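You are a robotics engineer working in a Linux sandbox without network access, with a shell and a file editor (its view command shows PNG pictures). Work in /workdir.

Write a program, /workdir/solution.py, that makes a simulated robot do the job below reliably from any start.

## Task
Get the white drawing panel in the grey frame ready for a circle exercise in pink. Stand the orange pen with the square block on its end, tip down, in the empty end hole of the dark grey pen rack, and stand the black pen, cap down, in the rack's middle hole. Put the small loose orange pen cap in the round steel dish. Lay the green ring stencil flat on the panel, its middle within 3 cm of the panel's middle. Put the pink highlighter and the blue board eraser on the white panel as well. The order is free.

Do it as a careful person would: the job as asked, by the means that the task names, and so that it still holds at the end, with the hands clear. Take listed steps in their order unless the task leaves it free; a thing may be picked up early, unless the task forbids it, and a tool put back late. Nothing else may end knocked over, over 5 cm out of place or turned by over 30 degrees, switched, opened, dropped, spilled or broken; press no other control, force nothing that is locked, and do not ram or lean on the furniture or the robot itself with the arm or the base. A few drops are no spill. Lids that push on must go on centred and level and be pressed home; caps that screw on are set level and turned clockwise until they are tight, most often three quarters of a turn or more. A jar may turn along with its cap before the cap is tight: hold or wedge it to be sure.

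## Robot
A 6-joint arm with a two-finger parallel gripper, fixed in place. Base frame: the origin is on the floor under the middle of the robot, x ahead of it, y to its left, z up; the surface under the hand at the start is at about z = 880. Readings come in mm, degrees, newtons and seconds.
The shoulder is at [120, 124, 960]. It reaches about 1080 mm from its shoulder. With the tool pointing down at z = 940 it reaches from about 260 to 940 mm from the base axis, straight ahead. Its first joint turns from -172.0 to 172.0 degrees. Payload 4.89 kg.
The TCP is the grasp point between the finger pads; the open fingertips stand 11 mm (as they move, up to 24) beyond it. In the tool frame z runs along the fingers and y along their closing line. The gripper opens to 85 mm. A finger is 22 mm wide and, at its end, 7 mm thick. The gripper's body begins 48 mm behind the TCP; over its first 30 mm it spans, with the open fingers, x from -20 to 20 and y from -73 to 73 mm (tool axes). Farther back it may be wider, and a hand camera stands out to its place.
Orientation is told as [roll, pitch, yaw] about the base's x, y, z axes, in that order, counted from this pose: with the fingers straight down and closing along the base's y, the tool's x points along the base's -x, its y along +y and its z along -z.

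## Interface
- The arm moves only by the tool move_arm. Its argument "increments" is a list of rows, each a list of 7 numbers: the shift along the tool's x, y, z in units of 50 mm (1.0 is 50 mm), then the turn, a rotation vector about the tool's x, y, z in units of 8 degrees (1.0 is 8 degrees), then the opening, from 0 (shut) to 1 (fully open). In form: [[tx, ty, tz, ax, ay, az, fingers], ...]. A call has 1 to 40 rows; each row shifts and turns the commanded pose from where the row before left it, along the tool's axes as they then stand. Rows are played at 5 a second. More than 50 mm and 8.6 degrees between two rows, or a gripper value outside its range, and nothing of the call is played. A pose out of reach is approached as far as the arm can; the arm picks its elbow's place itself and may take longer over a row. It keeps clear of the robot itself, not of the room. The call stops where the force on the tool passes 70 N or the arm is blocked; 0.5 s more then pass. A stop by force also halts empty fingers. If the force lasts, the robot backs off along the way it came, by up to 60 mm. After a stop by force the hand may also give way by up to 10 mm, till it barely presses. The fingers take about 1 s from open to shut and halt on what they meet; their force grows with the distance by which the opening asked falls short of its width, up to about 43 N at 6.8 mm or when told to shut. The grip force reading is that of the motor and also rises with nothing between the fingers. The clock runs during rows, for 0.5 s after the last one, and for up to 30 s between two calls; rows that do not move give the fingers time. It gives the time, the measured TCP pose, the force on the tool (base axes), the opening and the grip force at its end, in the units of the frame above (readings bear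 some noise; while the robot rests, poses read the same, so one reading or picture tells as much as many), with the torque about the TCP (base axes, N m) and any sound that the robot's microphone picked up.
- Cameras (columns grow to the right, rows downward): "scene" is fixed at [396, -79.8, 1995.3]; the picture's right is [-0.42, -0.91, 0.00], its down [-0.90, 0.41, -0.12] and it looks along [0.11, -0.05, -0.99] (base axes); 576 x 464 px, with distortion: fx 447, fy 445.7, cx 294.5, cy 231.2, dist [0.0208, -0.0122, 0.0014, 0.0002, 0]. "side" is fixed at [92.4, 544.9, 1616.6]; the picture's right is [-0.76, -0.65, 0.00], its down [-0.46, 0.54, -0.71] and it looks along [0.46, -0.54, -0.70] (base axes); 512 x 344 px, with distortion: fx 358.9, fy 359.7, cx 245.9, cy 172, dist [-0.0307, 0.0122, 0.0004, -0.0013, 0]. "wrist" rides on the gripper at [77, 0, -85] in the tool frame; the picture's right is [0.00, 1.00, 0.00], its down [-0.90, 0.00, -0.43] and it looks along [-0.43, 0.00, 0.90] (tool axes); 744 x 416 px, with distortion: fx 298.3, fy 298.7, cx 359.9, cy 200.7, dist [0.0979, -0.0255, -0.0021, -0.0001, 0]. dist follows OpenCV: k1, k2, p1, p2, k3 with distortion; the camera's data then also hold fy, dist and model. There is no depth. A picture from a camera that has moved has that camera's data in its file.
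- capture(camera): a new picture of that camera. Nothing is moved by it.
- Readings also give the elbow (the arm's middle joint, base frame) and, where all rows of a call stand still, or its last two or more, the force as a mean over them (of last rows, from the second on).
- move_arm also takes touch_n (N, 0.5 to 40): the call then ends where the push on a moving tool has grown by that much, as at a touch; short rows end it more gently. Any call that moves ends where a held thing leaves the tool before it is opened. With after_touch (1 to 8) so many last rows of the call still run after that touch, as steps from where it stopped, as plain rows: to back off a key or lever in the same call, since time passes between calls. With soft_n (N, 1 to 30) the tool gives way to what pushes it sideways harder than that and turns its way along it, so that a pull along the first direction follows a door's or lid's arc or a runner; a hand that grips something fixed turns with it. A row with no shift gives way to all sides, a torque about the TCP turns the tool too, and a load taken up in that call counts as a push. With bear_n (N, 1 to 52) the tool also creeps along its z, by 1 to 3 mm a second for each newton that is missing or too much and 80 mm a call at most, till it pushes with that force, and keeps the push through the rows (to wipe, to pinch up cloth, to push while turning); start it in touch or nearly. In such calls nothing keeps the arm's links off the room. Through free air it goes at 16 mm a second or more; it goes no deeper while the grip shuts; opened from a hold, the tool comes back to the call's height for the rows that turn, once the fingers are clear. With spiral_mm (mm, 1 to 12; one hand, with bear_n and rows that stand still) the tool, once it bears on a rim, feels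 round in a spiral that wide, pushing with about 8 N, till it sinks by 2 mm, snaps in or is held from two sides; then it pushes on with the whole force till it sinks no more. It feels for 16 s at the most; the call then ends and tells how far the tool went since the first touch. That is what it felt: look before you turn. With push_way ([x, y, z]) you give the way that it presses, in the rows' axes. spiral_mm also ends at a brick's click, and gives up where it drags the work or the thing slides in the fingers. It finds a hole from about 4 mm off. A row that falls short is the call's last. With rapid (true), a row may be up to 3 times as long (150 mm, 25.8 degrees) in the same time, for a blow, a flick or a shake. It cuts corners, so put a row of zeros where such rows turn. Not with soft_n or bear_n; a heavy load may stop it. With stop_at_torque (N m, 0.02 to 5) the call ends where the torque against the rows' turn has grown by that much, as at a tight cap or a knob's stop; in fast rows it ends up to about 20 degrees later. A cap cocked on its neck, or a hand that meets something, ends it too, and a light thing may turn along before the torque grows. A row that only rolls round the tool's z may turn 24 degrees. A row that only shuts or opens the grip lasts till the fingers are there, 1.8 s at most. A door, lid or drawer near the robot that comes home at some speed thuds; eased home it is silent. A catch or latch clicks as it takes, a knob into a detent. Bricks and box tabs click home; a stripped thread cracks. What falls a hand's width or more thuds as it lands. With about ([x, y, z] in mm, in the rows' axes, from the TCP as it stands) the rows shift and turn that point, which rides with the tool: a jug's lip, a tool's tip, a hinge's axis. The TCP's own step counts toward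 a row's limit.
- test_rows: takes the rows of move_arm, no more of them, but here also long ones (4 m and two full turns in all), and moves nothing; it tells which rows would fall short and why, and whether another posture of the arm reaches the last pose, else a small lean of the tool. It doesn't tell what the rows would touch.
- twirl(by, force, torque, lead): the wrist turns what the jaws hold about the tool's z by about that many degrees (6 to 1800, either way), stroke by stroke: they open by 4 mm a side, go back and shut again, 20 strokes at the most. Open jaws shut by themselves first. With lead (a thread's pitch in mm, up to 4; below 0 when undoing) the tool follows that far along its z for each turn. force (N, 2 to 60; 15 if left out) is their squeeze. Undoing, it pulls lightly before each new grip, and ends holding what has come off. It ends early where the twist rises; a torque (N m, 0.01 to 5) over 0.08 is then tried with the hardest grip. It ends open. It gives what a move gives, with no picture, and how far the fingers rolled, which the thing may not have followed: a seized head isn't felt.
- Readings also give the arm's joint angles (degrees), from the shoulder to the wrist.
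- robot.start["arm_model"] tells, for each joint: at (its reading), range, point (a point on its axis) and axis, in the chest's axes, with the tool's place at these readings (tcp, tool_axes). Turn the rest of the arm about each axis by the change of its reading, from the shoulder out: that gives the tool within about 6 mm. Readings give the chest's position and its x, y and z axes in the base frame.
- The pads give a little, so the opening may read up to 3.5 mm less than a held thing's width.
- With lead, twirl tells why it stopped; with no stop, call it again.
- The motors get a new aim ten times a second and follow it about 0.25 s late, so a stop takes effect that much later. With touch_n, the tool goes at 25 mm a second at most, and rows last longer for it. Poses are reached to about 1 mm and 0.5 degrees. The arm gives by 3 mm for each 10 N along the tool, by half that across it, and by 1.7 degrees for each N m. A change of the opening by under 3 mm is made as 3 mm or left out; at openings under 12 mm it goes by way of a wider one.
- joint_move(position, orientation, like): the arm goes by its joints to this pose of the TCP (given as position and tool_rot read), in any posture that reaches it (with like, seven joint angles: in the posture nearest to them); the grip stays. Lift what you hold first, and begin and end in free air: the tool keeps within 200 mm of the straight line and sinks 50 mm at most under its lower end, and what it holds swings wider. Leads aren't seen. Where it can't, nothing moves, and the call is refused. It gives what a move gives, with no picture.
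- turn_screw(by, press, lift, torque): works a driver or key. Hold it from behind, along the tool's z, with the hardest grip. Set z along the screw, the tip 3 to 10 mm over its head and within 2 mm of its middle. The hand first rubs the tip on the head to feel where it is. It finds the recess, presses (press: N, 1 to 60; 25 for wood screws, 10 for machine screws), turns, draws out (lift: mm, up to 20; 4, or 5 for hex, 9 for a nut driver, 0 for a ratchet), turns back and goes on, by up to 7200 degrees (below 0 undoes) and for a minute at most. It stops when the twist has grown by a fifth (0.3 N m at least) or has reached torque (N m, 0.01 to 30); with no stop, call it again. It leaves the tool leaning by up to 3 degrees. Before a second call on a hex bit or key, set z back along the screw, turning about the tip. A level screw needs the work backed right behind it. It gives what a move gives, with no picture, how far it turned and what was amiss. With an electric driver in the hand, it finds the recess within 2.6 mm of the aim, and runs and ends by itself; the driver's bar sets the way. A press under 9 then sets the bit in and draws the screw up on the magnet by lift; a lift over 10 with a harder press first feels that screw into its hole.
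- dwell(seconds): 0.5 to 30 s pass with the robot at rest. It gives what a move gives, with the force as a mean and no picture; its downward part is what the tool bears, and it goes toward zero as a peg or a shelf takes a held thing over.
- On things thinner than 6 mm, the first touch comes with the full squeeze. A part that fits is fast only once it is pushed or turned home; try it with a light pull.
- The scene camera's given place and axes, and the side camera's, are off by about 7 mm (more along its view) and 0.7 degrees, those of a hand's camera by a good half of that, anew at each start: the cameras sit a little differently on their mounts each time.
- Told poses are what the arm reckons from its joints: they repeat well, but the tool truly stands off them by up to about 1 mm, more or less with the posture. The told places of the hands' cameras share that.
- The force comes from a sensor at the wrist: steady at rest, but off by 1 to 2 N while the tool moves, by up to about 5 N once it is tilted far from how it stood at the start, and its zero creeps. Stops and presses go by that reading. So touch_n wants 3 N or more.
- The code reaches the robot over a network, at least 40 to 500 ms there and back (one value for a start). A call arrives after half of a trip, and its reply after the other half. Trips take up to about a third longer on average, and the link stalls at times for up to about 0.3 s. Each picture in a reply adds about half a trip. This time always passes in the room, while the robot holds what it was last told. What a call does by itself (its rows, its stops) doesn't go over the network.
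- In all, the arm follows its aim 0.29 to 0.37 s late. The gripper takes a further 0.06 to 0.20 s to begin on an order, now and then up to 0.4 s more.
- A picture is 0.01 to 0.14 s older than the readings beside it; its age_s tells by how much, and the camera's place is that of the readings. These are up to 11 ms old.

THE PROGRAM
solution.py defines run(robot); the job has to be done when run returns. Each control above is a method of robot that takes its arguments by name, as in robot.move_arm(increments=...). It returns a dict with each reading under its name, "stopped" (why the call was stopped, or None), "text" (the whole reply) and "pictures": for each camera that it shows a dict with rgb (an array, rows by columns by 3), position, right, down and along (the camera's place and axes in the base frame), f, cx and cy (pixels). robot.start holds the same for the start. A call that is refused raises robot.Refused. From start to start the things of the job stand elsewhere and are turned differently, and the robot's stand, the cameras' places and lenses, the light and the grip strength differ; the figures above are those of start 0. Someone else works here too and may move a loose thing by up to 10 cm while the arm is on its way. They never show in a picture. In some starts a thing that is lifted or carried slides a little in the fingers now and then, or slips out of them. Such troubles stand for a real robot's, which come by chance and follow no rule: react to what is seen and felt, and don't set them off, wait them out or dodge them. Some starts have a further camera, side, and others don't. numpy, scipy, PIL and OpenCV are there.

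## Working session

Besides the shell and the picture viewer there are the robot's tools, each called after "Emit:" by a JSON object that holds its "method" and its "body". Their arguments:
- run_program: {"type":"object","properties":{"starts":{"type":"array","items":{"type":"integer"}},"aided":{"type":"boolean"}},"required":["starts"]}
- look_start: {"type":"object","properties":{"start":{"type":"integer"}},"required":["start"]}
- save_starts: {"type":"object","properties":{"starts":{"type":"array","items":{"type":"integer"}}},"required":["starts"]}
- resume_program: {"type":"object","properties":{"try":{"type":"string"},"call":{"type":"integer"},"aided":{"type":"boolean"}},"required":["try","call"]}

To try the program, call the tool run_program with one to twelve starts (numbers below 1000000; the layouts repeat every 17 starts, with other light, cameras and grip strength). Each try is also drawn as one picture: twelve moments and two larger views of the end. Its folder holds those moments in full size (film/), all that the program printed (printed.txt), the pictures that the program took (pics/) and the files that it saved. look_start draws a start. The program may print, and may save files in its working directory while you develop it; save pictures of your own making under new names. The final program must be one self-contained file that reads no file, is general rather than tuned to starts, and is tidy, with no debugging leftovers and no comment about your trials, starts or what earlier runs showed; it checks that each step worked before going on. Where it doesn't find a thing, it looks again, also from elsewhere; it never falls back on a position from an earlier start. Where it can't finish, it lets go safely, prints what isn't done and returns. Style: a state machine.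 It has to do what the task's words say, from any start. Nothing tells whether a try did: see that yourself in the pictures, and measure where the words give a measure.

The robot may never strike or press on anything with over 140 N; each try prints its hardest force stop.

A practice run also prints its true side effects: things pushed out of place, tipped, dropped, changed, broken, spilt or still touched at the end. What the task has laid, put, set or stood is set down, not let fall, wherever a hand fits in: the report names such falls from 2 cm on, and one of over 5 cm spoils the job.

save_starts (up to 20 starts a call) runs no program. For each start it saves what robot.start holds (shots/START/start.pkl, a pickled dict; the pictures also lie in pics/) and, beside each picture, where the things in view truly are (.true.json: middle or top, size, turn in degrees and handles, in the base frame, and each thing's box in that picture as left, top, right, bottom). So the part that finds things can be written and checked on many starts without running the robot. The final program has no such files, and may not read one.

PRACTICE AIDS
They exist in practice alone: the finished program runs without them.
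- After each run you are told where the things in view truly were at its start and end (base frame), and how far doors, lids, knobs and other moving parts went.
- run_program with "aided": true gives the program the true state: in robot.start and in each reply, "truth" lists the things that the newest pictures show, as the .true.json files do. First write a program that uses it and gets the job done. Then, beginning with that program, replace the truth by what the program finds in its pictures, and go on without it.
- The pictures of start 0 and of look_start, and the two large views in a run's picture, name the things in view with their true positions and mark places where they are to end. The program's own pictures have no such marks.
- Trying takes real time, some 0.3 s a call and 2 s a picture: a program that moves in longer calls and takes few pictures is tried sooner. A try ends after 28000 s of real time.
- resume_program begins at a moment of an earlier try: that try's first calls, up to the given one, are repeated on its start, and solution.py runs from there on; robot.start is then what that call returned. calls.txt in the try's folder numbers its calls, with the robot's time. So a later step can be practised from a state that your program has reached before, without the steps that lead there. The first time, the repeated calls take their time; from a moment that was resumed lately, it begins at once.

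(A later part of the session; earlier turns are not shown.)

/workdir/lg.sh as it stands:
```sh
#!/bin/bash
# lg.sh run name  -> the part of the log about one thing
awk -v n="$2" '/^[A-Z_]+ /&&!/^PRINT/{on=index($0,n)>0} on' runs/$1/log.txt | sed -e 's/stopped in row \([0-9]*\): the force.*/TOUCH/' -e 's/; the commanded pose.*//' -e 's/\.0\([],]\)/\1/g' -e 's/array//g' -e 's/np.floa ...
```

Emit:
{"method": "run_program", "body": {"starts": [11,7,3,135,14,13], "aided": true}}

```text
start 11: the program ran to its end; ended at 663 s after 257 calls; force stops 0; side effects: none; picture: runs/025_start11/film.png
truly, at the start (base frame, mm): pen middle [809.0, 217.0, 894.0], turned 107.0 degrees; pen rack first hole top [540.0, -116.0, 886.0], turned -90.0 degrees; worn pen middle [432.0, 28.0, 886.0], turned -90.0 degrees; pen rack third hole top [540.0, -200.0, 886.0], turned -90.0 degrees; pen cap middle [540.0, 119.0, 893.0], turned -90.0 degrees; steel parts dish middle [500.0, 366.0, 901.0], turned -57.0 degrees; circle stencil middle [477.0, -601.0, 881.0], turned -70.0 degrees; white drawing panel top [798.0, 124.0, 885.0], turned -90.0 degrees; highlighter middle [700.0, -247.0, 888.0], turned -149.0 degrees; board eraser middle [917.0, -334.0, 894.0], turned 107.0 degrees; pen cap middle [369.0, 27.0, 885.0], turned -90.0 degrees; wavy front clamp lever middle [691.0, 315.0, 894.0], turned to -0.0 degrees (shut 0.0, open 90.0); wavy contour stand middle [719.0, 346.0, 1019.0], turned -135.0 degrees; pen middle [540.0, -158.0, 961.0], turned -86.0 degrees
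truly, at the end (base frame, mm): pen middle [543.0, -118.0, 954.0], turned 91.0 degrees; pen rack first hole top [540.0, -116.0, 886.0], turned -90.0 degrees; worn pen middle [540.0, -200.0, 961.0], turned -103.0 degrees; pen cap middle [499.0, 361.0, 907.0], turned -89.0 degrees; steel parts dish middle [500.0, 366.0, 901.0], turned -57.0 degrees; circle stencil middle [802.0, 122.0, 886.0], turned 22.0 degrees; white drawing panel top [798.0, 124.0, 885.0], turned -90.0 degrees; highlighter middle [803.0, 32.0, 893.0], turned 180.0 degrees; board eraser middle [801.0, 201.0, 899.0], turned 179.0 degrees; pen middle [540.0, -158.0, 961.0], turned -86.0 degrees; pen middle [540.0, -242.0, 961.0], turned -88.0 degrees; pen rack middle [540.0, -200.0, 914.0], turned -90.0 degrees; pen cap middle [540.0, -200.0, 899.0], turned -103.0 degrees; pen middle [540.0, -284.0, 961.0], turned -93.0 degrees; white drawing panel middle [798.0, 117.0, 884.0], turned -90.0 degrees; drawing frame middle [800.0, 125.0, 883.0], turned -90.0 degrees
truly, parts that move: wavy front clamp lever turns from 0 (shut) to 90 (open) degrees: -0 at the start, -0 to -0 on the way, -0 at the end; wavy rear clamp lever turns from 0 (shut) to 90 (open) degrees: -0 at the start, -0 to -0 on the way, -0 at the end; spiral front clamp lever turns from 0 (shut) to 90 (open) degrees: -0 at the start, -0 to -0 on the way, -0 at the end; spiral rear clamp lever turns from 0 (shut) to 90 (open) degrees: -0 at the start, -0 to -0 on the way, -0 at the end; main switch turns from 0 (shut) to 90 (open) degrees: 90 at the start, 90 to 90 on the way, 90 at the end; wand switch slides from 0 (shut) to 8 (open) mm: 0 at the start, 0 to 0 on the way, 0 at the end; emergency stop slides from 0 (shut) to 8 (open) mm: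 0 at the start, 0 to 0 on the way, 0 at the end
black pen, carry: stopped in row 5: the held thing left the tool; the commanded pose is now the measured one
highlighter, grasp: it is not in the fingers
ring, carry: stopped in row 30: the held thing left the tool; the commanded pose is now the measured one
ring, reach: the arm fell short of a pose
ring, recover: the arm fell short of a pose
ring, carry: stopped in row 13: the held thing left the tool; the commanded pose is now the measured one

start 7: the program ran to its end; ended at 760 s after 260 calls; force stops 0; side effects: none; picture: runs/025_start7/film.png
truly, at the start (base frame, mm): pen middle [655.0, -419.0, 894.0], turned 62.0 degrees; pen rack first hole top [229.0, -464.0, 886.0], turned -135.0 degrees; worn pen middle [254.0, -285.0, 886.0], turned -135.0 degrees; pen rack third hole top [170.0, -523.0, 886.0], turned -135.0 degrees; pen cap middle [396.0, -297.0, 893.0], turned -135.0 degrees; steel parts dish middle [358.0, -167.0, 901.0], turned -118.0 degrees; circle stencil middle [28.0, -608.0, 881.0], turned -136.0 degrees; white drawing panel top [581.0, -476.0, 885.0], turned -135.0 degrees; highlighter middle [304.0, -790.0, 888.0], turned -155.0 degrees; board eraser middle [273.0, -607.0, 894.0], turned 23.0 degrees; pen middle [199.0, -494.0, 961.0], turned -131.0 degrees; pen middle [140.0, -553.0, 961.0], turned -133.0 degrees; pen rack middle [170.0, -523.0, 914.0], turned -135.0 degrees; pen middle [110.0, -583.0, 961.0], turned -138.0 degrees; pen cap middle [210.0, -242.0, 885.0], turned -135.0 degrees; white drawing panel middle [577.0, -481.0, 884.0], turned -135.0 degrees
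truly, at the end (base frame, mm): pen middle [232.0, -462.0, 954.0], turned 16.0 degrees; pen rack first hole top [229.0, -464.0, 886.0], turned -135.0 degrees; worn pen middle [169.0, -524.0, 961.0], turned 65.0 degrees; pen rack third hole top [170.0, -523.0, 886.0], turned -135.0 degrees; pen cap middle [358.0, -167.0, 907.0], turned -120.0 degrees; steel parts dish middle [358.0, -167.0, 901.0], turned -118.0 degrees; circle stencil middle [584.0, -478.0, 886.0], turned -76.0 degrees; white drawing panel top [581.0, -476.0, 885.0], turned -135.0 degrees; highlighter middle [516.0, -538.0, 893.0], turned -45.0 degrees; board eraser middle [642.0, -421.0, 899.0], turned 135.0 degrees; wavy contour stand middle [682.0, -263.0, 1019.0], turned -180.0 degrees; wavy front clamp lever middle [641.0, -265.0, 894.0], turned to -0.0 degrees (shut 0.0, open 90.0); wavy rear clamp lever middle [711.0, -265.0, 894.0], turned to -0.0 degrees (shut 0.0, open 90.0); spiral contour stand middle [788.0, -299.0, 1029.0], turned -180.0 degrees
truly, parts that move: wavy front clamp lever turns from 0 (shut) to 90 (open) degrees: -0 at the start, -0 to -0 on the way, -0 at the end; wavy rear clamp lever turns from 0 (shut) to 90 (open) degrees: -0 at the start, -0 to -0 on the way, -0 at the end; spiral front clamp lever turns from 0 (shut) to 90 (open) degrees: -0 at the start, -0 to -0 on the way, -0 at the end; main switch turns from 0 (shut) to 90 (open) degrees: 90 at the start, 90 to 90 on the way, 90 at the end; pen drawer slides from 0 (shut) to 400 (open) mm: 0 at the start, 0 to 0 on the way, 0 at the end; spiral rear clamp lever turns from 0 (shut) to 90 (open) degrees: -0 at the start, -0 to -0 on the way, -0 at the end; wand switch slides from 0 (shut) to 8 (open) mm: 0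 at the start, 0 to 0 on the way, 0 at the end
cap, carry: test slip
black pen, carry: test slip
orange pen, carry: test slip
eraser, carry: test slip
highlighter, carry: test slip

start 3: the program ran to its end; ended at 483 s after 186 calls; force stops 0; side effects: none; picture: runs/025_start3/film.png
truly, at the start (base frame, mm): pen middle [759.0, 167.0, 894.0], turned 107.0 degrees; pen rack first hole top [490.0, -166.0, 886.0], turned -90.0 degrees; worn pen middle [382.0, -22.0, 886.0], turned -90.0 degrees; pen cap middle [490.0, 69.0, 893.0], turned -90.0 degrees; steel parts dish middle [465.0, 423.0, 901.0], turned -31.0 degrees; circle stencil middle [395.0, -512.0, 881.0], turned -57.0 degrees; white drawing panel top [748.0, 74.0, 885.0], turned -90.0 degrees; highlighter middle [660.0, -239.0, 888.0], turned 177.0 degrees; board eraser middle [822.0, -196.0, 894.0], turned -47.0 degrees; wavy contour stand middle [669.0, 296.0, 1019.0], turned -135.0 degrees; wavy front clamp lever middle [640.0, 265.0, 894.0], turned to -0.0 degrees (shut 0.0, open 90.0); white drawing panel middle [748.0, 68.0, 884.0], turned -90.0 degrees; pen middle [490.0, -208.0, 961.0], turned -86.0 degrees; drawing frame middle [750.0, 75.0, 883.0], turned -90.0 degrees; pen cap middle [319.0, -23.0, 885.0], turned -90.0 degrees; wavy rear clamp lever middle [690.0, 315.0, 894.0], turned to -0.0 degrees (shut 0.0, open 90.0)
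truly, at the end (base frame, mm): pen middle [490.0, -163.0, 954.0], turned 90.0 degrees; pen rack first hole top [490.0, -166.0, 886.0], turned -90.0 degrees; worn pen middle [488.0, -249.0, 961.0], turned -70.0 degrees; pen cap middle [463.0, 422.0, 907.0], turned -77.0 degrees; steel parts dish middle [465.0, 423.0, 901.0], turned -31.0 degrees; circle stencil middle [750.0, 75.0, 886.0], turned 6.0 degrees; white drawing panel top [748.0, 74.0, 885.0], turned -90.0 degrees; highlighter middle [752.0, -14.0, 893.0], turned 179.0 degrees; board eraser middle [749.0, 166.0, 899.0], turned 0.0 degrees; pen middle [490.0, -208.0, 961.0], turned -86.0 degrees; pen middle [490.0, -292.0, 961.0], turned -88.0 degrees; pen rack middle [490.0, -250.0, 914.0], turned -90.0 degrees; white drawing panel middle [748.0, 67.0, 884.0], turned -90.0 degrees; drawing frame middle [750.0, 75.0, 883.0], turned -90.0 degrees; pen cap middle [488.0, -250.0, 899.0], turned -70.0 degrees; pen middle [490.0, -334.0, 961.0], turned -93.0 degrees
truly, parts that move: wavy front clamp lever turns from 0 (shut) to 90 (open) degrees: -0 at the start, -0 to -0 on the way, -0 at the end; wavy rear clamp lever turns from 0 (shut) to 90 (open) degrees: -0 at the start, -0 to -0 on the way, -0 at the end; main switch turns from 0 (shut) to 90 (open) degrees: 90 at the start, 90 to 90 on the way, 90 at the end; light knob turns from 0 (shut) to 90 (open) degrees: 90 at the start, 90 to 90 on the way, 90 at the end; spiral front clamp lever turns from 0 (shut) to 90 (open) degrees: -0 at the start, -0 to -0 on the way, -0 at the end; reset button slides from 0 (shut) to 4 (open) mm: -0 at the start, -0 to -0 on the way, -0 at the end; pen drawer slides from 0 (shut) to 400 (open) mm: 0 at the start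, 0 to 0 on the way, 0 at the end; spiral rear clamp lever turns from 0 (shut) to 90 (open) degrees: -0 at the start, -0 to -0 on the way, -0 at the end
black pen, carry: stopped in row 6: the held thing left the tool; the commanded pose is now the measured one
orange pen, carry: test slip
eraser, reach: the fingers met something on their way down

start 135: the program ran to its end; ended at 826 s after 272 calls; force stops 0; side effects: none; picture: runs/025_start135/film.png
truly, at the start (base frame, mm): pen middle [759.0, 167.0, 894.0], turned 107.0 degrees; pen rack first hole top [490.0, -166.0, 886.0], turned -90.0 degrees; worn pen middle [382.0, -22.0, 886.0], turned -90.0 degrees; pen rack third hole top [490.0, -250.0, 886.0], turned -90.0 degrees; pen cap middle [490.0, 69.0, 893.0], turned -90.0 degrees; steel parts dish middle [371.0, 341.0, 901.0], turned 166.0 degrees; circle stencil middle [394.0, -523.0, 881.0], turned -57.0 degrees; white drawing panel top [748.0, 74.0, 885.0], turned -90.0 degrees; highlighter middle [763.0, -132.0, 888.0], turned -180.0 degrees; board eraser middle [857.0, -372.0, 894.0], turned 100.0 degrees; white drawing panel middle [748.0, 68.0, 884.0], turned -90.0 degrees; drawing frame middle [750.0, 75.0, 883.0], turned -90.0 degrees; pen middle [490.0, -208.0, 961.0], turned -86.0 degrees; wavy front clamp lever middle [640.0, 265.0, 894.0], turned to -0.0 degrees (shut 0.0, open 90.0); wavy contour stand middle [669.0, 296.0, 1019.0], turned -135.0 degrees; pen rack middle [490.0, -250.0, 914.0], turned -90.0 degrees
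truly, at the end (base frame, mm): pen middle [487.0, -167.0, 954.0], turned 90.0 degrees; pen rack first hole top [490.0, -166.0, 886.0], turned -90.0 degrees; worn pen middle [665.0, -94.0, 886.0], turned -103.0 degrees; pen rack third hole top [490.0, -250.0, 886.0], turned -90.0 degrees; pen cap middle [369.0, 340.0, 899.0], turned -45.0 degrees; steel parts dish middle [371.0, 341.0, 901.0], turned 166.0 degrees; circle stencil middle [753.0, 73.0, 886.0], turned 3.0 degrees; white drawing panel top [748.0, 74.0, 885.0], turned -90.0 degrees; highlighter middle [752.0, -16.0, 893.0], turned -180.0 degrees; board eraser middle [751.0, 163.0, 899.0], turned -180.0 degrees; pen middle [490.0, -208.0, 961.0], turned -86.0 degrees; pen cap middle [604.0, -81.0, 886.0], turned -103.0 degrees; pen middle [490.0, -292.0, 961.0], turned -88.0 degrees; pen rack middle [490.0, -250.0, 914.0], turned -90.0 degrees; white drawing panel middle [748.0, 67.0, 884.0], turned -90.0 degrees; drawing frame middle [750.0, 75.0, 883.0], turned -90.0 degrees
truly, parts that move: wavy front clamp lever turns from 0 (shut) to 90 (open) degrees: -0 at the start, -0 to -0 on the way, -0 at the end; wavy rear clamp lever turns from 0 (shut) to 90 (open) degrees: -0 at the start, -0 to -0 on the way, -0 at the end; main switch turns from 0 (shut) to 90 (open) degrees: 90 at the start, 90 to 90 on the way, 90 at the end; spiral front clamp lever turns from 0 (shut) to 90 (open) degrees: -0 at the start, -0 to -0 on the way, -0 at the end; pen drawer slides from 0 (shut) to 400 (open) mm: 0 at the start, 0 to 0 on the way, 0 at the end; spiral rear clamp lever turns from 0 (shut) to 90 (open) degrees: -0 at the start, -0 to -0 on the way, -0 at the end; light knob turns from 0 (shut) to 90 (open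) degrees: 90 at the start, 90 to 90 on the way, 90 at the end; wand switch slides from 0 (shut) to 8 (open) mm: 0 at the start, 0 to 0 on the way, 0 at the end
cap, carry: test slip
black pen, carry: test slip
black pen, approach: it is not where it was
black pen, approach: it is not where it was
black pen, approach: it is not where it was
black pen, approach: it is not where it was
black pen, approach: it is not where it was
black pen, approach: it is not where it was
black pen, approach: it is not where it was
black pen, approach: it is not where it was
black pen, approach: it is not where it was
black pen, approach: it is not where it was
black pen, approach: it is not where it was
black pen, approach: it is not where it was
black pen, approach: it is not where it was
black pen, approach: it is not where it was
orange pen, carry: test slip
NOT done: stand the black pen in the rack's middle hole

start 14: the program ran to its end; ended at 655 s after 210 calls; force stops 0; side effects: none; picture: runs/025_start14/film.png
truly, at the start (base frame, mm): pen middle [761.0, -454.0, 894.0], turned 62.0 degrees; pen rack first hole top [335.0, -499.0, 886.0], turned -135.0 degrees; worn pen middle [360.0, -321.0, 886.0], turned -135.0 degrees; pen rack third hole top [276.0, -559.0, 886.0], turned -135.0 degrees; pen cap middle [502.0, -333.0, 893.0], turned -135.0 degrees; steel parts dish middle [505.0, -158.0, 901.0], turned 161.0 degrees; circle stencil middle [-13.0, -641.0, 881.0], turned 95.0 degrees; white drawing panel top [687.0, -512.0, 885.0], turned -135.0 degrees; highlighter middle [376.0, -633.0, 888.0], turned -141.0 degrees; board eraser middle [502.0, -793.0, 894.0], turned -138.0 degrees; pen middle [216.0, -618.0, 961.0], turned -138.0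 degrees; pen middle [246.0, -588.0, 961.0], turned -133.0 degrees; pen middle [306.0, -529.0, 961.0], turned -131.0 degrees; pen rack middle [276.0, -559.0, 914.0], turned -135.0 degrees
truly, at the end (base frame, mm): pen middle [332.0, -498.0, 954.0], turned 47.0 degrees; pen rack first hole top [335.0, -499.0, 886.0], turned -135.0 degrees; worn pen middle [276.0, -559.0, 961.0], turned -115.0 degrees; pen rack third hole top [276.0, -559.0, 886.0], turned -135.0 degrees; pen cap middle [503.0, -159.0, 907.0], turned -121.0 degrees; steel parts dish middle [505.0, -158.0, 901.0], turned 161.0 degrees; circle stencil middle [689.0, -515.0, 886.0], turned 163.0 degrees; white drawing panel top [688.0, -511.0, 885.0], turned -135.0 degrees; highlighter middle [621.0, -573.0, 893.0], turned -45.0 degrees; board eraser middle [754.0, -447.0, 899.0], turned -46.0 degrees
truly, parts that move: wavy front clamp lever turns from 0 (shut) to 90 (open) degrees: -0 at the start, -0 to -0 on the way, -0 at the end; wavy rear clamp lever turns from 0 (shut) to 90 (open) degrees: -0 at the start, -0 to -0 on the way, -0 at the end; spiral front clamp lever turns from 0 (shut) to 90 (open) degrees: -0 at the start, -0 to -0 on the way, -0 at the end; pen drawer slides from 0 (shut) to 400 (open) mm: 0 at the start, 0 to 0 on the way, 0 at the end; main switch turns from 0 (shut) to 90 (open) degrees: 90 at the start, 90 to 90 on the way, 90 at the end; spiral rear clamp lever turns from 0 (shut) to 90 (open) degrees: -0 at the start, -0 to -0 on the way, -0 at the end; emergency stop slides from 0 (shut) to 8 (open) mm: 0 at the start, 0 to 0 on the way, 0 at the end
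eraser, carry: stopped in row 5: the held thing left the tool; the commanded pose is now the measured one
orange pen, find: the orange pen is not to be seen
NOT done: stand the orange pen in the rack's end hole

start 13: the program ran to its end; ended at 568 s after 201 calls; force stops 0; side effects: none; picture: runs/025_start13/film.png
truly, at the start (base frame, mm): pen middle [690.0, -454.0, 894.0], turned 62.0 degrees; pen rack first hole top [265.0, -499.0, 886.0], turned -135.0 degrees; worn pen middle [290.0, -321.0, 886.0], turned -135.0 degrees; pen cap middle [431.0, -333.0, 893.0], turned -135.0 degrees; steel parts dish middle [513.0, -139.0, 901.0], turned 106.0 degrees; circle stencil middle [125.0, -717.0, 881.0], turned -67.0 degrees; white drawing panel top [617.0, -512.0, 885.0], turned -135.0 degrees; highlighter middle [441.0, -703.0, 888.0], turned 128.0 degrees; board eraser middle [375.0, -790.0, 894.0], turned -11.0 degrees; pen middle [146.0, -618.0, 961.0], turned -138.0 degrees; pen middle [175.0, -588.0, 961.0], turned -133.0 degrees; pen middle [235.0, -529.0, 961.0], turned -131.0 degrees; pen rack middle [205.0, -559.0, 914.0], turned -135.0 degrees; light knob middle [25.0, -477.0, 785.0], turned to 90.0 degrees (shut 0.0, open 90.0)
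truly, at the end (base frame, mm): pen middle [267.0, -502.0, 954.0], turned 30.0 degrees; pen rack first hole top [265.0, -499.0, 886.0], turned -135.0 degrees; worn pen middle [207.0, -559.0, 961.0], turned 66.0 degrees; pen cap middle [512.0, -139.0, 907.0], turned -105.0 degrees; steel parts dish middle [513.0, -139.0, 901.0], turned 106.0 degrees; circle stencil middle [618.0, -512.0, 886.0], turned -37.0 degrees; white drawing panel top [617.0, -512.0, 885.0], turned -135.0 degrees; highlighter middle [558.0, -581.0, 893.0], turned 134.0 degrees; board eraser middle [683.0, -452.0, 899.0], turned -45.0 degrees; wavy contour stand middle [718.0, -299.0, 1019.0], turned -180.0 degrees; wavy front clamp lever middle [676.0, -300.0, 894.0], turned to -0.0 degrees (shut 0.0, open 90.0)
truly, parts that move: light knob turns from 0 (shut) to 90 (open) degrees: 90 at the start, 90 to 90 on the way, 90 at the end; wavy front clamp lever turns from 0 (shut) to 90 (open) degrees: -0 at the start, -0 to -0 on the way, -0 at the end; wavy rear clamp lever turns from 0 (shut) to 90 (open) degrees: -0 at the start, -0 to -0 on the way, -0 at the end; spiral front clamp lever turns from 0 (shut) to 90 (open) degrees: -0 at the start, -0 to -0 on the way, -0 at the end; pen drawer slides from 0 (shut) to 400 (open) mm: 0 at the start, 0 to 0 on the way, 0 at the end; main switch turns from 0 (shut) to 90 (open) degrees: 90 at the start, 90 to 90 on the way, 90 at the end; spiral rear clamp lever turns from 0 (shut) to 90 (open) degrees: -0 at the start, -0 to -0 on the way, -0 at the end; wand switch slides from 0 (shut) to 8 (open) mm: 0 at the start, 0 to 0 on the way, 0 at the end
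eraser, grasp: it is not in the fingers
orange pen, find: the orange pen is not to be seen
NOT done: stand the orange pen in the rack's end hole
```

```bash
cd /workdir && ./lg.sh 025_start11 ring | cut -c1-170 | sed -n 1,75p
```

```text
FIND ring
mv t=505.4 n=18 [416.3, -518.6, 1078.9] [0, -25.3, -55.3] F[-0.4, -0.1, 0] o=85.0/85 g=0.1  
PIC 49 wrist t=505.4
search ring r=224 0.3s [(0.98, [475, -601, 881], 0)] true-est [ 2.3  0.5 -0.2]
APPROACH ring
plan 2.4s (([ 474.7, -601.5,  896. ]), ([   0.,    0., -100.]), 0, 'goal', ([800.7, 121.4, 886.2]), 40)
mv t=510.9 n=8 [474.5, -600.5, 1000.5] [-0.2, 0, -60.4] F[-0.4, -0.6, 0] o=85.0/85 g=0.0  
PIC 50 wrist t=510.9
search ring r=130 0.3s [(0.97, [475, -601, 881], 0)] true-est [ 2.2  0.3 -0.2]
plan 2.3s (([ 474.8, -601.3,  896. ]), ([   0.,    0., -100.]), 0, 'goal', ([800.7, 121.4, 886.2]), 40)
REACH ring
mv t=515.5 n=3 [474.4, -600.6, 1000.6] [-0.2, -0.1, -60.4] F[-0.4, 0.2, 0.2] o=80.0/80 g=0.1  
mv t=517.3 n=5 [474.7, -601.9, 931.9] [0.2, 0.2, -59.9] F[-0.3, -0.4, -0.2] o=80.0/80 g=0.0  
mv t=521.0 n=17 touch [475.3, -602.3, 893.3] [0.1, 0.2, -59.9] F[0, 0, 0.8] o=80.0/80 g=0.3 TOUCH
mv t=523.4 n=4 [474.2, -602.8, 893.8] [-0.2, 0, -59.9] F[0.2, -1.4, 9.4] o=77.6/80 g=0.1  
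GRASP ring
mv t=525.3 n=3 [474.2, -602.8, 895.9] [-0.1, 0, -59.9] F[-2.6, 0.6, 17.5] o=71.8/68 g=19.0  
CARRY ring
mv t=531.9 n=38 [577.7, 71.3, 914.2] [-0.2, 0.1, -47.7] F[-0.2, -0.1, 0] o=67.9/68 g=0.1 stopped in row 30: the held thing left the tool
PRINT ring, carry: stopped in row 30: the held thing left the tool
RECOVER ring
mv t=533.1 n=2 [577.9, 71.4, 914.3] [-0.1, 0.1, -47.7] F[-0.2, -0.5, -0.2] o=67.9/68 g=0.0  
mv t=534.7 n=3 [577.9, 71.4, 914.3] [-0.1, 0.1, -47.7] F[-0.1, 0.1, -0.2] o=80.0/80 g=0.0  
mv t=536.6 n=5 [578, 71.8, 979.2] [-0.1, 0.1, -47.7] F[-0.2, -0.5, -0.1] o=80.0/80 g=0.0  
mv t=538.2 n=3 [578, 71.8, 979.2] [-0.1, 0.1, -47.7] F[-0.3, -0.4, -0.2] o=84.6/85 g=0.0  
FIND ring
mv t=542.1 n=15 [469, 57.1, 1077.4] [0, -25, 7.9] F[-2.4, -0.8, -1] o=85.0/85 g=0.0  
PIC 51 wrist t=542.1
search ring r=224 0.3s [(0.98, [545, 42, 881], 0)] true-est [ 0.4  1.6 -0.2]
APPROACH ring
plan 0.4s (([544.6,  42.4, 896. ]), ([   0.,    0., -100.]), 0, 'goal', ([800.7, 121.4, 886.2]), 13)
mv t=545.5 n=8 [543.8, 41.9, 1000.7] [0.2, 0.1, -0.1] F[0.1, -0.8, 0.1] o=84.6/85 g=0.0  
PIC 52 wrist t=545.5
search ring r=130 0.2s [(0.97, [544, 42, 881], 0)] true-est [ 1.5  2.  -0.2]
plan 0.3s (([543.5,  42. , 896. ]), ([   0.,    0., -100.]), 0, 'goal', ([800.7, 121.4, 886.2]), 13)
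REACH ring
mv t=548.0 n=3 [543.8, 41.9, 1000.8] [0.2, 0.1, -0.1] F[-0.1, -1, -0.1] o=80.0/80 g=0.1  
mv t=549.9 n=5 [543.5, 42.1, 932.5] [-0.4, -0.1, -0.1] F[-0.6, 0.1, 0.9] o=80.0/80 g=0.1  
mv t=553.6 n=17 touch [543.9, 41.9, 893.1] [-0.3, -0.1, 0] F[0.2, 0.1, 1.6] o=80.0/80 g=0.1 TOUCH
mv t=555.9 n=4 [544.3, 41.1, 895.2] [-0.2, -0.1, -0.1] F[-1.6, -0.9, 18.7] o=74.1/80 g=8.9  
PRINT ring, reach: the arm fell short of a pose
RECOVER ring
mv t=558.0 n=3 [544.4, 42.2, 891.2] [-0.1, 0, -0.1] F[0.1, 0.5, 1.3] o=85.0/85 g=0.0  
mv t=559.8 n=5 [543.6, 43.3, 947.4] [-0.1, 0, -0.1] F[-0.3, -0.4, 0] o=85.0/85 g=0.1  
PRINT ring, recover: the arm fell short of a pose
RECOVER ring
mv t=561.2 n=3 [543.6, 43.3, 947.3] [-0.1, 0, -0.1] F[-0.1, -0.3, -0.5] o=85.0/85 g=0.0  
mv t=563.1 n=5 [544, 43, 1012.3] [-0.1, 0, -0.1] F[-0.4, -0.3, -0.1] o=85.0/85 g=0.1  
mv t=564.5 n=3 [544, 43, 1012.2] [-0.1, 0, -0.1] F[-0.8, 0.1, -0.3] o=85.0/85 g=0.1  
FIND ring
mv t=567.0 n=8 [433.4, 33.1, 1077.4] [0.1, -25, 4.9] F[-2.2, -0.3, -0.3] o=84.6/85 g=0.1  
PIC 53 wrist t=567.0
search ring r=224 0.3s [(0.98, [543, 40, 881], 0)] true-est [ 1.7  2.3 -0.2]
APPROACH ring
plan 0.3s (([543.3,  39.7, 896. ]), ([   0.,    0., -100.]), 0, 'goal', ([800.7, 121.4, 886.2]), 14)
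mv t=570.4 n=8 [543.5, 40, 1000.8] [0.1, 0, -0.4] F[-0.4, 0.1, -0.5] o=84.6/85 g=0.0  
PIC 54 wrist t=570.4
search ring r=130 0.3s [(0.97, [544, 40, 881], 0)] true-est [ 1.5  1.9 -0.2]
plan 0.4s (([543.5,  40.1, 896. ]), ([   0.,    0., -100.]), 0, 'goal', ([800.7, 121.4, 886.2]), 14)
REACH ring
mv t=572.9 n=3 [543.5, 40, 1000.8] [0.1, 0, -0.4] F[-0.5, 0.2, -0.7] o=80.0/80 g=0.0  
mv t=574.8 n=5 [543.1, 39.5, 932.2] [0.1, 0, 0.1] F[0.1, -0.2, 0.2] o=80.0/80 g=0.1  
mv t=578.5 n=17 touch [543.7, 39.4, 893.1] [0, 0, 0.1] F[-0.4, 0.6, 1.8] o=80.0/80 g=0.1 TOUCH
mv t=580.8 n=4 [543.2, 39, 893.7] [-0.2, -0.2, 0.2] F[-0.6, 0.4, 18] o=77.6/80 g=8.4  
GRASP ring
mv t=582.4 n=3 [543.6, 38.1, 895.7] [-0.2, -0.1, 0.2] F[-2.5, -2.9, 22.3] o=72.2/68 g=19.5  
CARRY ring
mv t=585.6 n=15 [788.5, 117.5, 914.3] [-0.1, 0.3, 42.9] F[-0.2, -0.6, 0.2] o=68.2/68 g=0.1 stopped in row 13: the held thing left the tool
PRINT ring, carry: stopped in row 13: the held thing left the tool
RECOVER ring
mv t=586.9 n=2 [788.3, 117.5, 914.2] [-0.2, 0.2, 42.8] F[-0.1, -0.7, 0.1] o=68.2/68 g=0.0  
mv t=588.5 n=3 [788.3, 117.5, 914.2] [-0.2, 0.2, 42.8] F[-0.3, -1.1, -0.2] o=80.3/80 g=0.0  
mv t=590.4 n=5 [788.2, 117.4, 979.2] [-0.2, 0.2, 42.8] F[-0.1, -0.8, -0.5] o=80.3/80 g=0.0  
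mv t=592.0 n=3 [788.3, 117.4, 979.1] [-0.2, 0.2, 42.8] F[0, -0.8, -0.5] o=85.0/85 g=0.0  
FIND ring
```

```bash
cd /workdir && ./lg.sh 025_start135 "black pen" | grep -v "^mv" | cut -c1-170 | sed -n 1,50p; echo; for s in 13 14; do ./lg.sh 025_start$s "orange pen" | grep -v "^mv" | grep -n -A40 INSERT | cut -c1-150 | head -40; done
```

```text
FIND black pen
PIC 17 wrist t=154.8
search black pen r=224 2.9s [(0.84, [381, -21, 886], 0)] true-est [-3.5 -0.8 -0.2]
APPROACH black pen
PIC 18 wrist t=161.2
search rack r=224 1.0s [(1.07, [491, -249, 881], 90)] true-est [-1.3 -0.6 33.4]
plan 2.3s (([417.9, -21. , 905.6]), ([-70.7,  -0.5, -70.7]), 0, 'goal', ([ 491.3, -249.4,  959.1]), 43)
PIC 19 wrist t=169.7
search black pen r=130 2.1s [(0.85, [379, -22, 886], 0)] true-est [-0.7 -0.1 -0.2]
plan 2.1s (([415.2, -21.8, 905.6]), ([-70.7,  -0.3, -70.7]), 0, 'goal', ([ 491.3, -249.4,  959.1]), 43)
REACH black pen
GRASP black pen
EXP slip ('black pen', 0.35) 15 43
PRINT black pen, carry: test slip
RECOVER black pen
FIND black pen
PIC 20 wrist t=204.1
search black pen r=224 2.4s [(0.68, [669, -94, 886], -13)] true-est [-7.4  0.8 -0.2]
APPROACH black pen
PIC 21 wrist t=209.6
search rack r=224 0.9s [(1.08, [491, -250, 881], 90), (1.08, [491, -250, 881], 90)] true-est [-1.1 -0.4 33.4]
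search black pen r=130 1.8s [(0.51, [670, -96, 886], -10)] true-est [-9.3  2.3 -0.2]
plan 2.8s (([668.5, -93.9, 915. ]), ([   0.,    0., -100.]), 0, 'goal', ([451.1, -25.6, 886.2]), 13)
PIC 22 wrist t=219.8
search black pen r=130 2.0s [(0.52, [664, -93, 886], -13)] true-est [-3.2  0.2 -0.2]
PRINT black pen, approach: it is not where it was
RECOVER black pen
FIND black pen
PIC 23 wrist t=224.9
search black pen r=224 2.3s [(0.65, [668, -94, 886], -13)] true-est [-7.3  0.9 -0.2]
APPROACH black pen
PIC 24 wrist t=230.3
search rack r=224 0.8s [(1.07, [491, -250, 881], 90)] true-est [-1.4 -0.3 33.4]
search black pen r=130 1.8s [] 
plan 3.0s (([668.4, -94.1, 915. ]), ([   0.,    0., -100.]), 0, 'goal', ([451.1, -25.6, 886.2]), 13)
PIC 25 wrist t=240.9
search black pen r=130 2.0s [(0.52, [664, -93, 886], -13)] true-est [-3.1  0.3 -0.2]
PRINT black pen, approach: it is not where it was
RECOVER black pen
FIND black pen
PIC 26 wrist t=245.9
search black pen r=224 2.3s [(0.64, [668, -94, 886], -13)] true-est [-7.1  0.9 -0.2]
APPROACH black pen
PIC 27 wrist t=251.3
search rack r=224 0.7s [(1.07, [491, -250, 881], 90), (1.07, [491, -250, 881], 90)] true-est [-1.3 -0.3 33.4]
search black pen r=130 1.3s [(0.5, [670, -96, 886], -10)] true-est [-8.8  2.3 -0.2]
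plan 2.4s (([668.2, -94. , 915. ]), ([   0.,    0., -100.]), 0, 'goal', ([451.1, -25.6, 886.2]), 13)
PIC 28 wrist t=260.5
search black pen r=130 1.8s [] 
PRINT black pen, approach: it is not where it was

31:INSERT orange pen
32-PIC 26 wrist t=266.8
33-held: tip moved (world) [ 0.5 -3.8 -1.5] turn [ 0.  -1.4  0.6] fit [ 84.1 100. ] true-est [0.2 1.8 1.5] 2.6s
34-PIC 27 wrist t=271.2
35-hole [ 264.8 -500.5  947.3] (([ 2.5, -1.1,  0. ]), (1.24))
36-RELEASE orange pen
37-FIND orange pen
38-PIC 28 wrist t=288.0
39-standing [ 11.5 -13.5  98.4]
40-CHOOSE orange pen
41-FIND orange pen
42-PIC 43 wrist t=452.7
43-standing None
44-PIC 44 wrist t=459.7
45-search orange pen r=224 1.8s [] 
46-PIC 45 wrist t=464.2
47-search orange pen r=196 1.5s [] 
48-PIC 46 wrist t=472.0
49-search orange pen r=266 0.1s [] 
50-PIC 47 scene t=488.1
51-search orange pen r=850 4.1s [] 
52-PIC 48 wrist t=500.4
53-search orange pen r=322 3.1s [] 
54-PIC 49 wrist t=509.4
55-search orange pen r=322 3.4s [] 
56-PIC 50 wrist t=516.0
57-search orange pen r=322 3.3s [] 
58-PIC 51 wrist t=522.4
59-search orange pen r=322 3.5s [] 
60-PIC 52 wrist t=529.0
61-search orange pen r=322 3.0s [] 
62-PIC 53 wrist t=535.2
63-search orange pen r=196 1.9s [] 
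64-PIC 54 wrist t=539.9
65-search orange pen r=196 0.1s [] 
66-PIC 55 wrist t=543.1
67-search orange pen r=196 1.4s [] 
68-PIC 56 wrist t=547.3
69-search orange pen r=196 1.9s [] 
70-PRINT orange pen, find: the orange pen is not to be seen
29:INSERT orange pen
30-PIC 26 wrist t=288.6
31-held: tip moved (world) [ 0.6  0.3 -0.6] turn [-0.  -0.1 -0.4] fit [ 91.1 100. ] true-est [-0.1  0.6 -0.8] 2.8s
32-PIC 27 wrist t=293.8
33-hole [ 335.3 -499.6  948.6] (([-1.4,  2. ,  0. ]), (1.24))
34-RELEASE orange pen
35-FIND orange pen
36-PIC 28 wrist t=312.5
37-standing [-16.1   0.   98.7]
38-CHOOSE orange pen
39-FIND orange pen
40-PIC 44 wrist t=532.7
41-standing None
42-PIC 45 wrist t=539.6
43-search orange pen r=224 2.0s [] 
44-PIC 46 wrist t=545.0
45-search orange pen r=196 1.7s [] 
46-PIC 47 wrist t=553.7
47-search orange pen r=266 0.1s [] 
48-PIC 48 scene t=571.1
49-search orange pen r=850 4.4s [] 
50-PIC 49 wrist t=583.3
51-search orange pen r=322 2.9s [] 
52-PIC 50 wrist t=591.2
53-search orange pen r=322 3.0s [] 
54-PIC 51 wrist t=598.2
55-search orange pen r=322 3.1s [] 
56-PIC 52 wrist t=604.8
57-search orange pen r=322 3.2s [] 
58-PIC 53 wrist t=611.7
59-search orange pen r=322 3.1s [] 
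60-PIC 54 wrist t=618.7
61-search orange pen r=196 1.7s [] 
62-PIC 55 wrist t=624.0
63-search orange pen r=196 0.1s [] 
64-PIC 56 wrist t=627.9
65-search orange pen r=196 1.6s [] 
66-PIC 57 wrist t=633.1
67-search orange pen r=196 0.7s [] 
68-PRINT orange pen, find: the orange pen is not to be seen
```

```bash
cd /workdir && cat pic.py mont.py; ls runs/025_start13/pics | head -5; python mont.py v/a.png 2 1.0 $(python pic.py 025_start13 28 43) $(python pic.py 025_start14 28 44) $(python pic.py 025_start135 20 22); ./lg.sh 025_start13 "orange pen" | grep -B2 "PIC 43\|PIC 28"; ./lg.sh 025_start14 "orange pen" | grep -B2 "PIC 44\|PIC 28"
```

```text
import glob,json,sys
def pic(run,n):
    fs=sorted(f for f in glob.glob(f'runs/{run}/pics/*.png') if not f.split('/')[-1].startswith('000'))
    return fs[n-1]
if __name__=='__main__': print(*[pic(sys.argv[1],int(n)) for n in sys.argv[2:]])
import cv2, numpy as np, sys
def mont(files,out,cols=2,scale=1.0):
    ims=[cv2.imread(f) if isinstance(f,str) else f for f in files]
    h=max(i.shape[0] for i in ims); w=max(i.shape[1] for i in ims)
    o=[]
    for f,i in zip(files,ims):
        c=np.zeros((h,w,3),np.uint8); c[:i.shape[0],:i.shape[1]]=i
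        if scale!=1: c=cv2.resize(c,None,fx=scale,fy=scale,interpolation=cv2.INTER_AREA if scale<1 else cv2.INTER_CUBIC)
        if isinstance(f,str): cv2.putText(c,f.split('/')[-1][:-4],(3,12),0,0.45,(0,255,255),1)
        o.append(c)
    while len(o)%cols: o.append(np.zeros_like(o[0]))
    cv2.imwrite(out,np.vstack([np.hstack(o[i:i+cols]) for i in range(0,len(o),cols)]))
if __name__=='__main__':
    mont(sys.argv[4:],sys.argv[1],int(sys.argv[2]),float(sys.argv[3]))
000_scene.json
000_scene.png
000_side.json
000_side.png
000_wrist.json
FIND orange pen
mv t=288.0 n=11 [269.3, -364.8, 1179.6] [0.5, -60, -93.3] F[2, -2.8, -0.5] o=85.2/85 g=0.1  
PIC 28 wrist t=288.0
--
FIND orange pen
mv t=452.7 n=10 [154.8, -580.9, 1057.8] [-0.6, -60.1, 37.5] F[-1.8, 1, -1.6] o=83.6/85 g=0.1  
PIC 43 wrist t=452.7
FIND orange pen
mv t=312.5 n=12 [327.5, -366.8, 1120.2] [0.1, -60.2, -86.3] F[-4.2, -1, -5.4] o=85.1/85 g=0.1  
PIC 28 wrist t=312.5
--
FIND orange pen
mv t=532.7 n=7 [239.2, -594.6, 1060.2] [-0.5, -60, 44.4] F[-0.8, 1.1, 2.9] o=83.8/85 g=0.0  
PIC 44 wrist t=532.7
```

View /workdir/v/a.png

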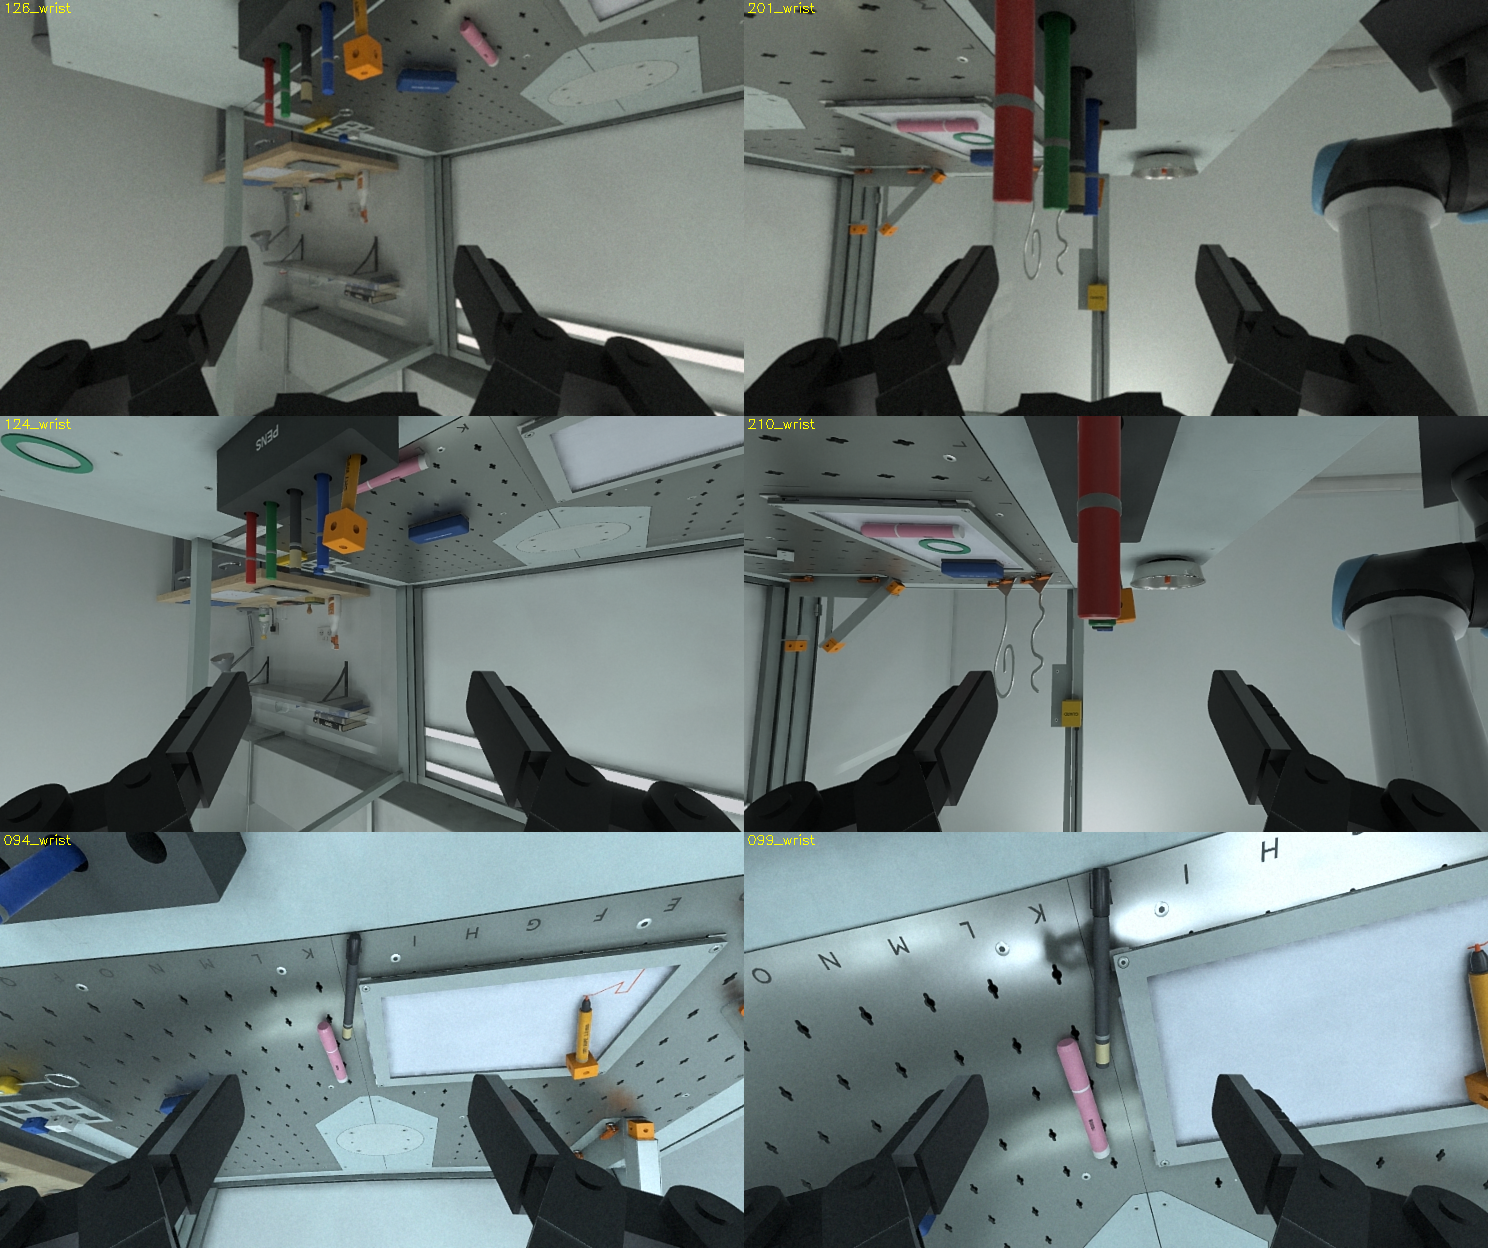

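```bash
cd /workdir && cat replay.py fits.py t_rack.py
```

```text
import glob,json,re,numpy as np,cv2
def truth(start):
    d=json.load(open(glob.glob(f'shots/{start%17}/pics/*scene.true.json')[0])); return d if isinstance(d,list) else d['things']
def views(P,run):
    """yields n, view, bench(height, panel), lines after the picture"""
    fs=sorted(f for f in glob.glob(f'runs/{run}/pics/*.png') if not f.split('/')[-1].startswith('000'))
    L=open(f'runs/{run}/log.txt').read().split('\n')
    mount=P.Pose(np.zeros(3),np.eye(3)); height=880.0; tool=None; o=85
    for i,l in enumerate(L):
        m=re.search(r'mv .*?(\[[-\d., ]+\]) (\[[-\d., ]+\]).*o=([\d.]+)',l)
        if m: tool=P.Pose(np.array(eval(m[1])),P.Rotation.from_euler('xyz',eval(m[2]),degrees=True).as_matrix()@P.TOOL_DOWN); o=float(m[3])
        if 'calib (' in l:
            a,r,height=eval(l.split('calib ')[1].rsplit(' ',1)[0],{'array':np.array,'np':np}); mount=mount@P.Pose(a,P.turn(r/10,1.0))
        m=re.search(r'PIC (\d+) (\w+)',l)
        if m:
            n=int(m[1]); after=[]
            for k in L[i+1:]:
                if not k.startswith('     search'): break
                after.append(k)
            def make(f=fs[n-1],cam=m[2],mount=mount,tool=tool,o=o):
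                d=json.load(open(f[:-4]+'.json')); d['rgb']=cv2.imread(f)[...,::-1]
                v=P.View(d)
                if cam=='wrist': v.camera=v.told@mount; v.hide_fingers(tool,o)
                return v
            yield n,m[2],make,float(height),after
def frame(P,start):
    t=[t for t in truth(start) if t['name']=='white drawing panel' and 'top' in t][0]; yaw=t['yaw']+90
    return np.array([*t['top'][:2],880.])+P.turn(P.Z,yaw)@(2,1,0),yaw
import glob,re,sys,collections,numpy as np
D=collections.defaultdict(list)
for f in sorted(sum((glob.glob(f'runs/{p}_*/log.txt') for p in sys.argv[1:]),[])):
    L=open(f).read().split('\n'); state=''; run=f.split('/')[1].replace('_start','/')
    for i,l in enumerate(L):
        if l.startswith('EXP'): break
        if re.match('[A-Z_]+ ',l) and not l.startswith('PRINT'): state=l.split()[0]
        m=re.search(r'search (.*) r=(\d+) \S+ \[(?:\(([\d.]+))?',l)
        if m and 'PIC' in L[i-1] and m[2] in('224','130'):
            D[m[1],state,m[2]].append((float(m[3] or 0),run))
        m=re.search(r'held:.*fit \[ *([\d.]+)',l)
        if m: D['held',L[i] and [x for x in L[:i] if x.startswith('INSERT')][-1][7:],''].append((round(float(m[1])/100,2),run))
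        m=re.search(r'hole .*float64\(([\d.]+)',l)
        if m: D['hole','',''].append((float(m[1]),run))
for k,v in sorted(D.items()):
    v.sort(); u=[];s=set()
    for a,r in v:
        if r not in s: s.add(r); u.append(f'{a}@{r}')
    print(*k,len(v),'median',v[len(v)//2][0],u[:5])
import sys,glob,numpy as np,prog as P,replay as R,re
old=P.View._look_map
def variant(k):
    def f(self,look):
        if look=='dark' and k: return k(self)
        return old(self,look)
    return f
V={'old':None,'a':lambda s:np.clip(-s.light/0.4,0,3),'b':lambda s:np.clip(-s.light/0.4,0.3,2.4),'c':lambda s:np.clip(-s.light/0.5,0.2,2.2)}
runs=sys.argv[1:]
for run in runs:
    st=int(run.split('start')[1]); T={t['name']:t for t in R.truth(st) if 'centre' in t}
    c,yaw=R.frame(P,st)
    rack=c+P.turn(P.Z,yaw)@(-260,-325,0); seen=set()
    for n,cam,make,h,after in R.views(P,run):
        a=[x for x in after if 'search rack' in x]
        if not a: continue
        r=float(re.search(r'r=(\d+)',a[0])[1])
        if r in seen: continue
        seen.add(r); out=[]
        for name,k in V.items():
            P.View._look_map=variant(k); v=make(); b=P.Bench(); b.height=h; b.seen['panel']=P.Sighting(P.MODELS['panel'][0],P.Pose(c,P.turn(P.Z,yaw)))
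            f=b.search(v,'rack',rack*(1,1,0)+880*P.Z+(20,10,0),r if r<800 else 850)
            good=[s for s in f if P.length((s.pose.at-rack)[:2])<32]; bad=[s.fit for s in f if P.length((s.pose.at-rack)[:2])>=32]
            out.append((f'{good[0].fit:.2f} ({(good[0].pose.at-rack)[0]:4.1f},{(good[0].pose.at-rack)[1]:4.1f},{P.wrap(2*(good[0].pose.yaw-yaw-90))/2:4.1f})' if good else '--')+(f' bad{max(bad):.2f}' if bad else ''))
        print(run[4:],r,' | '.join(out),flush=True)
```

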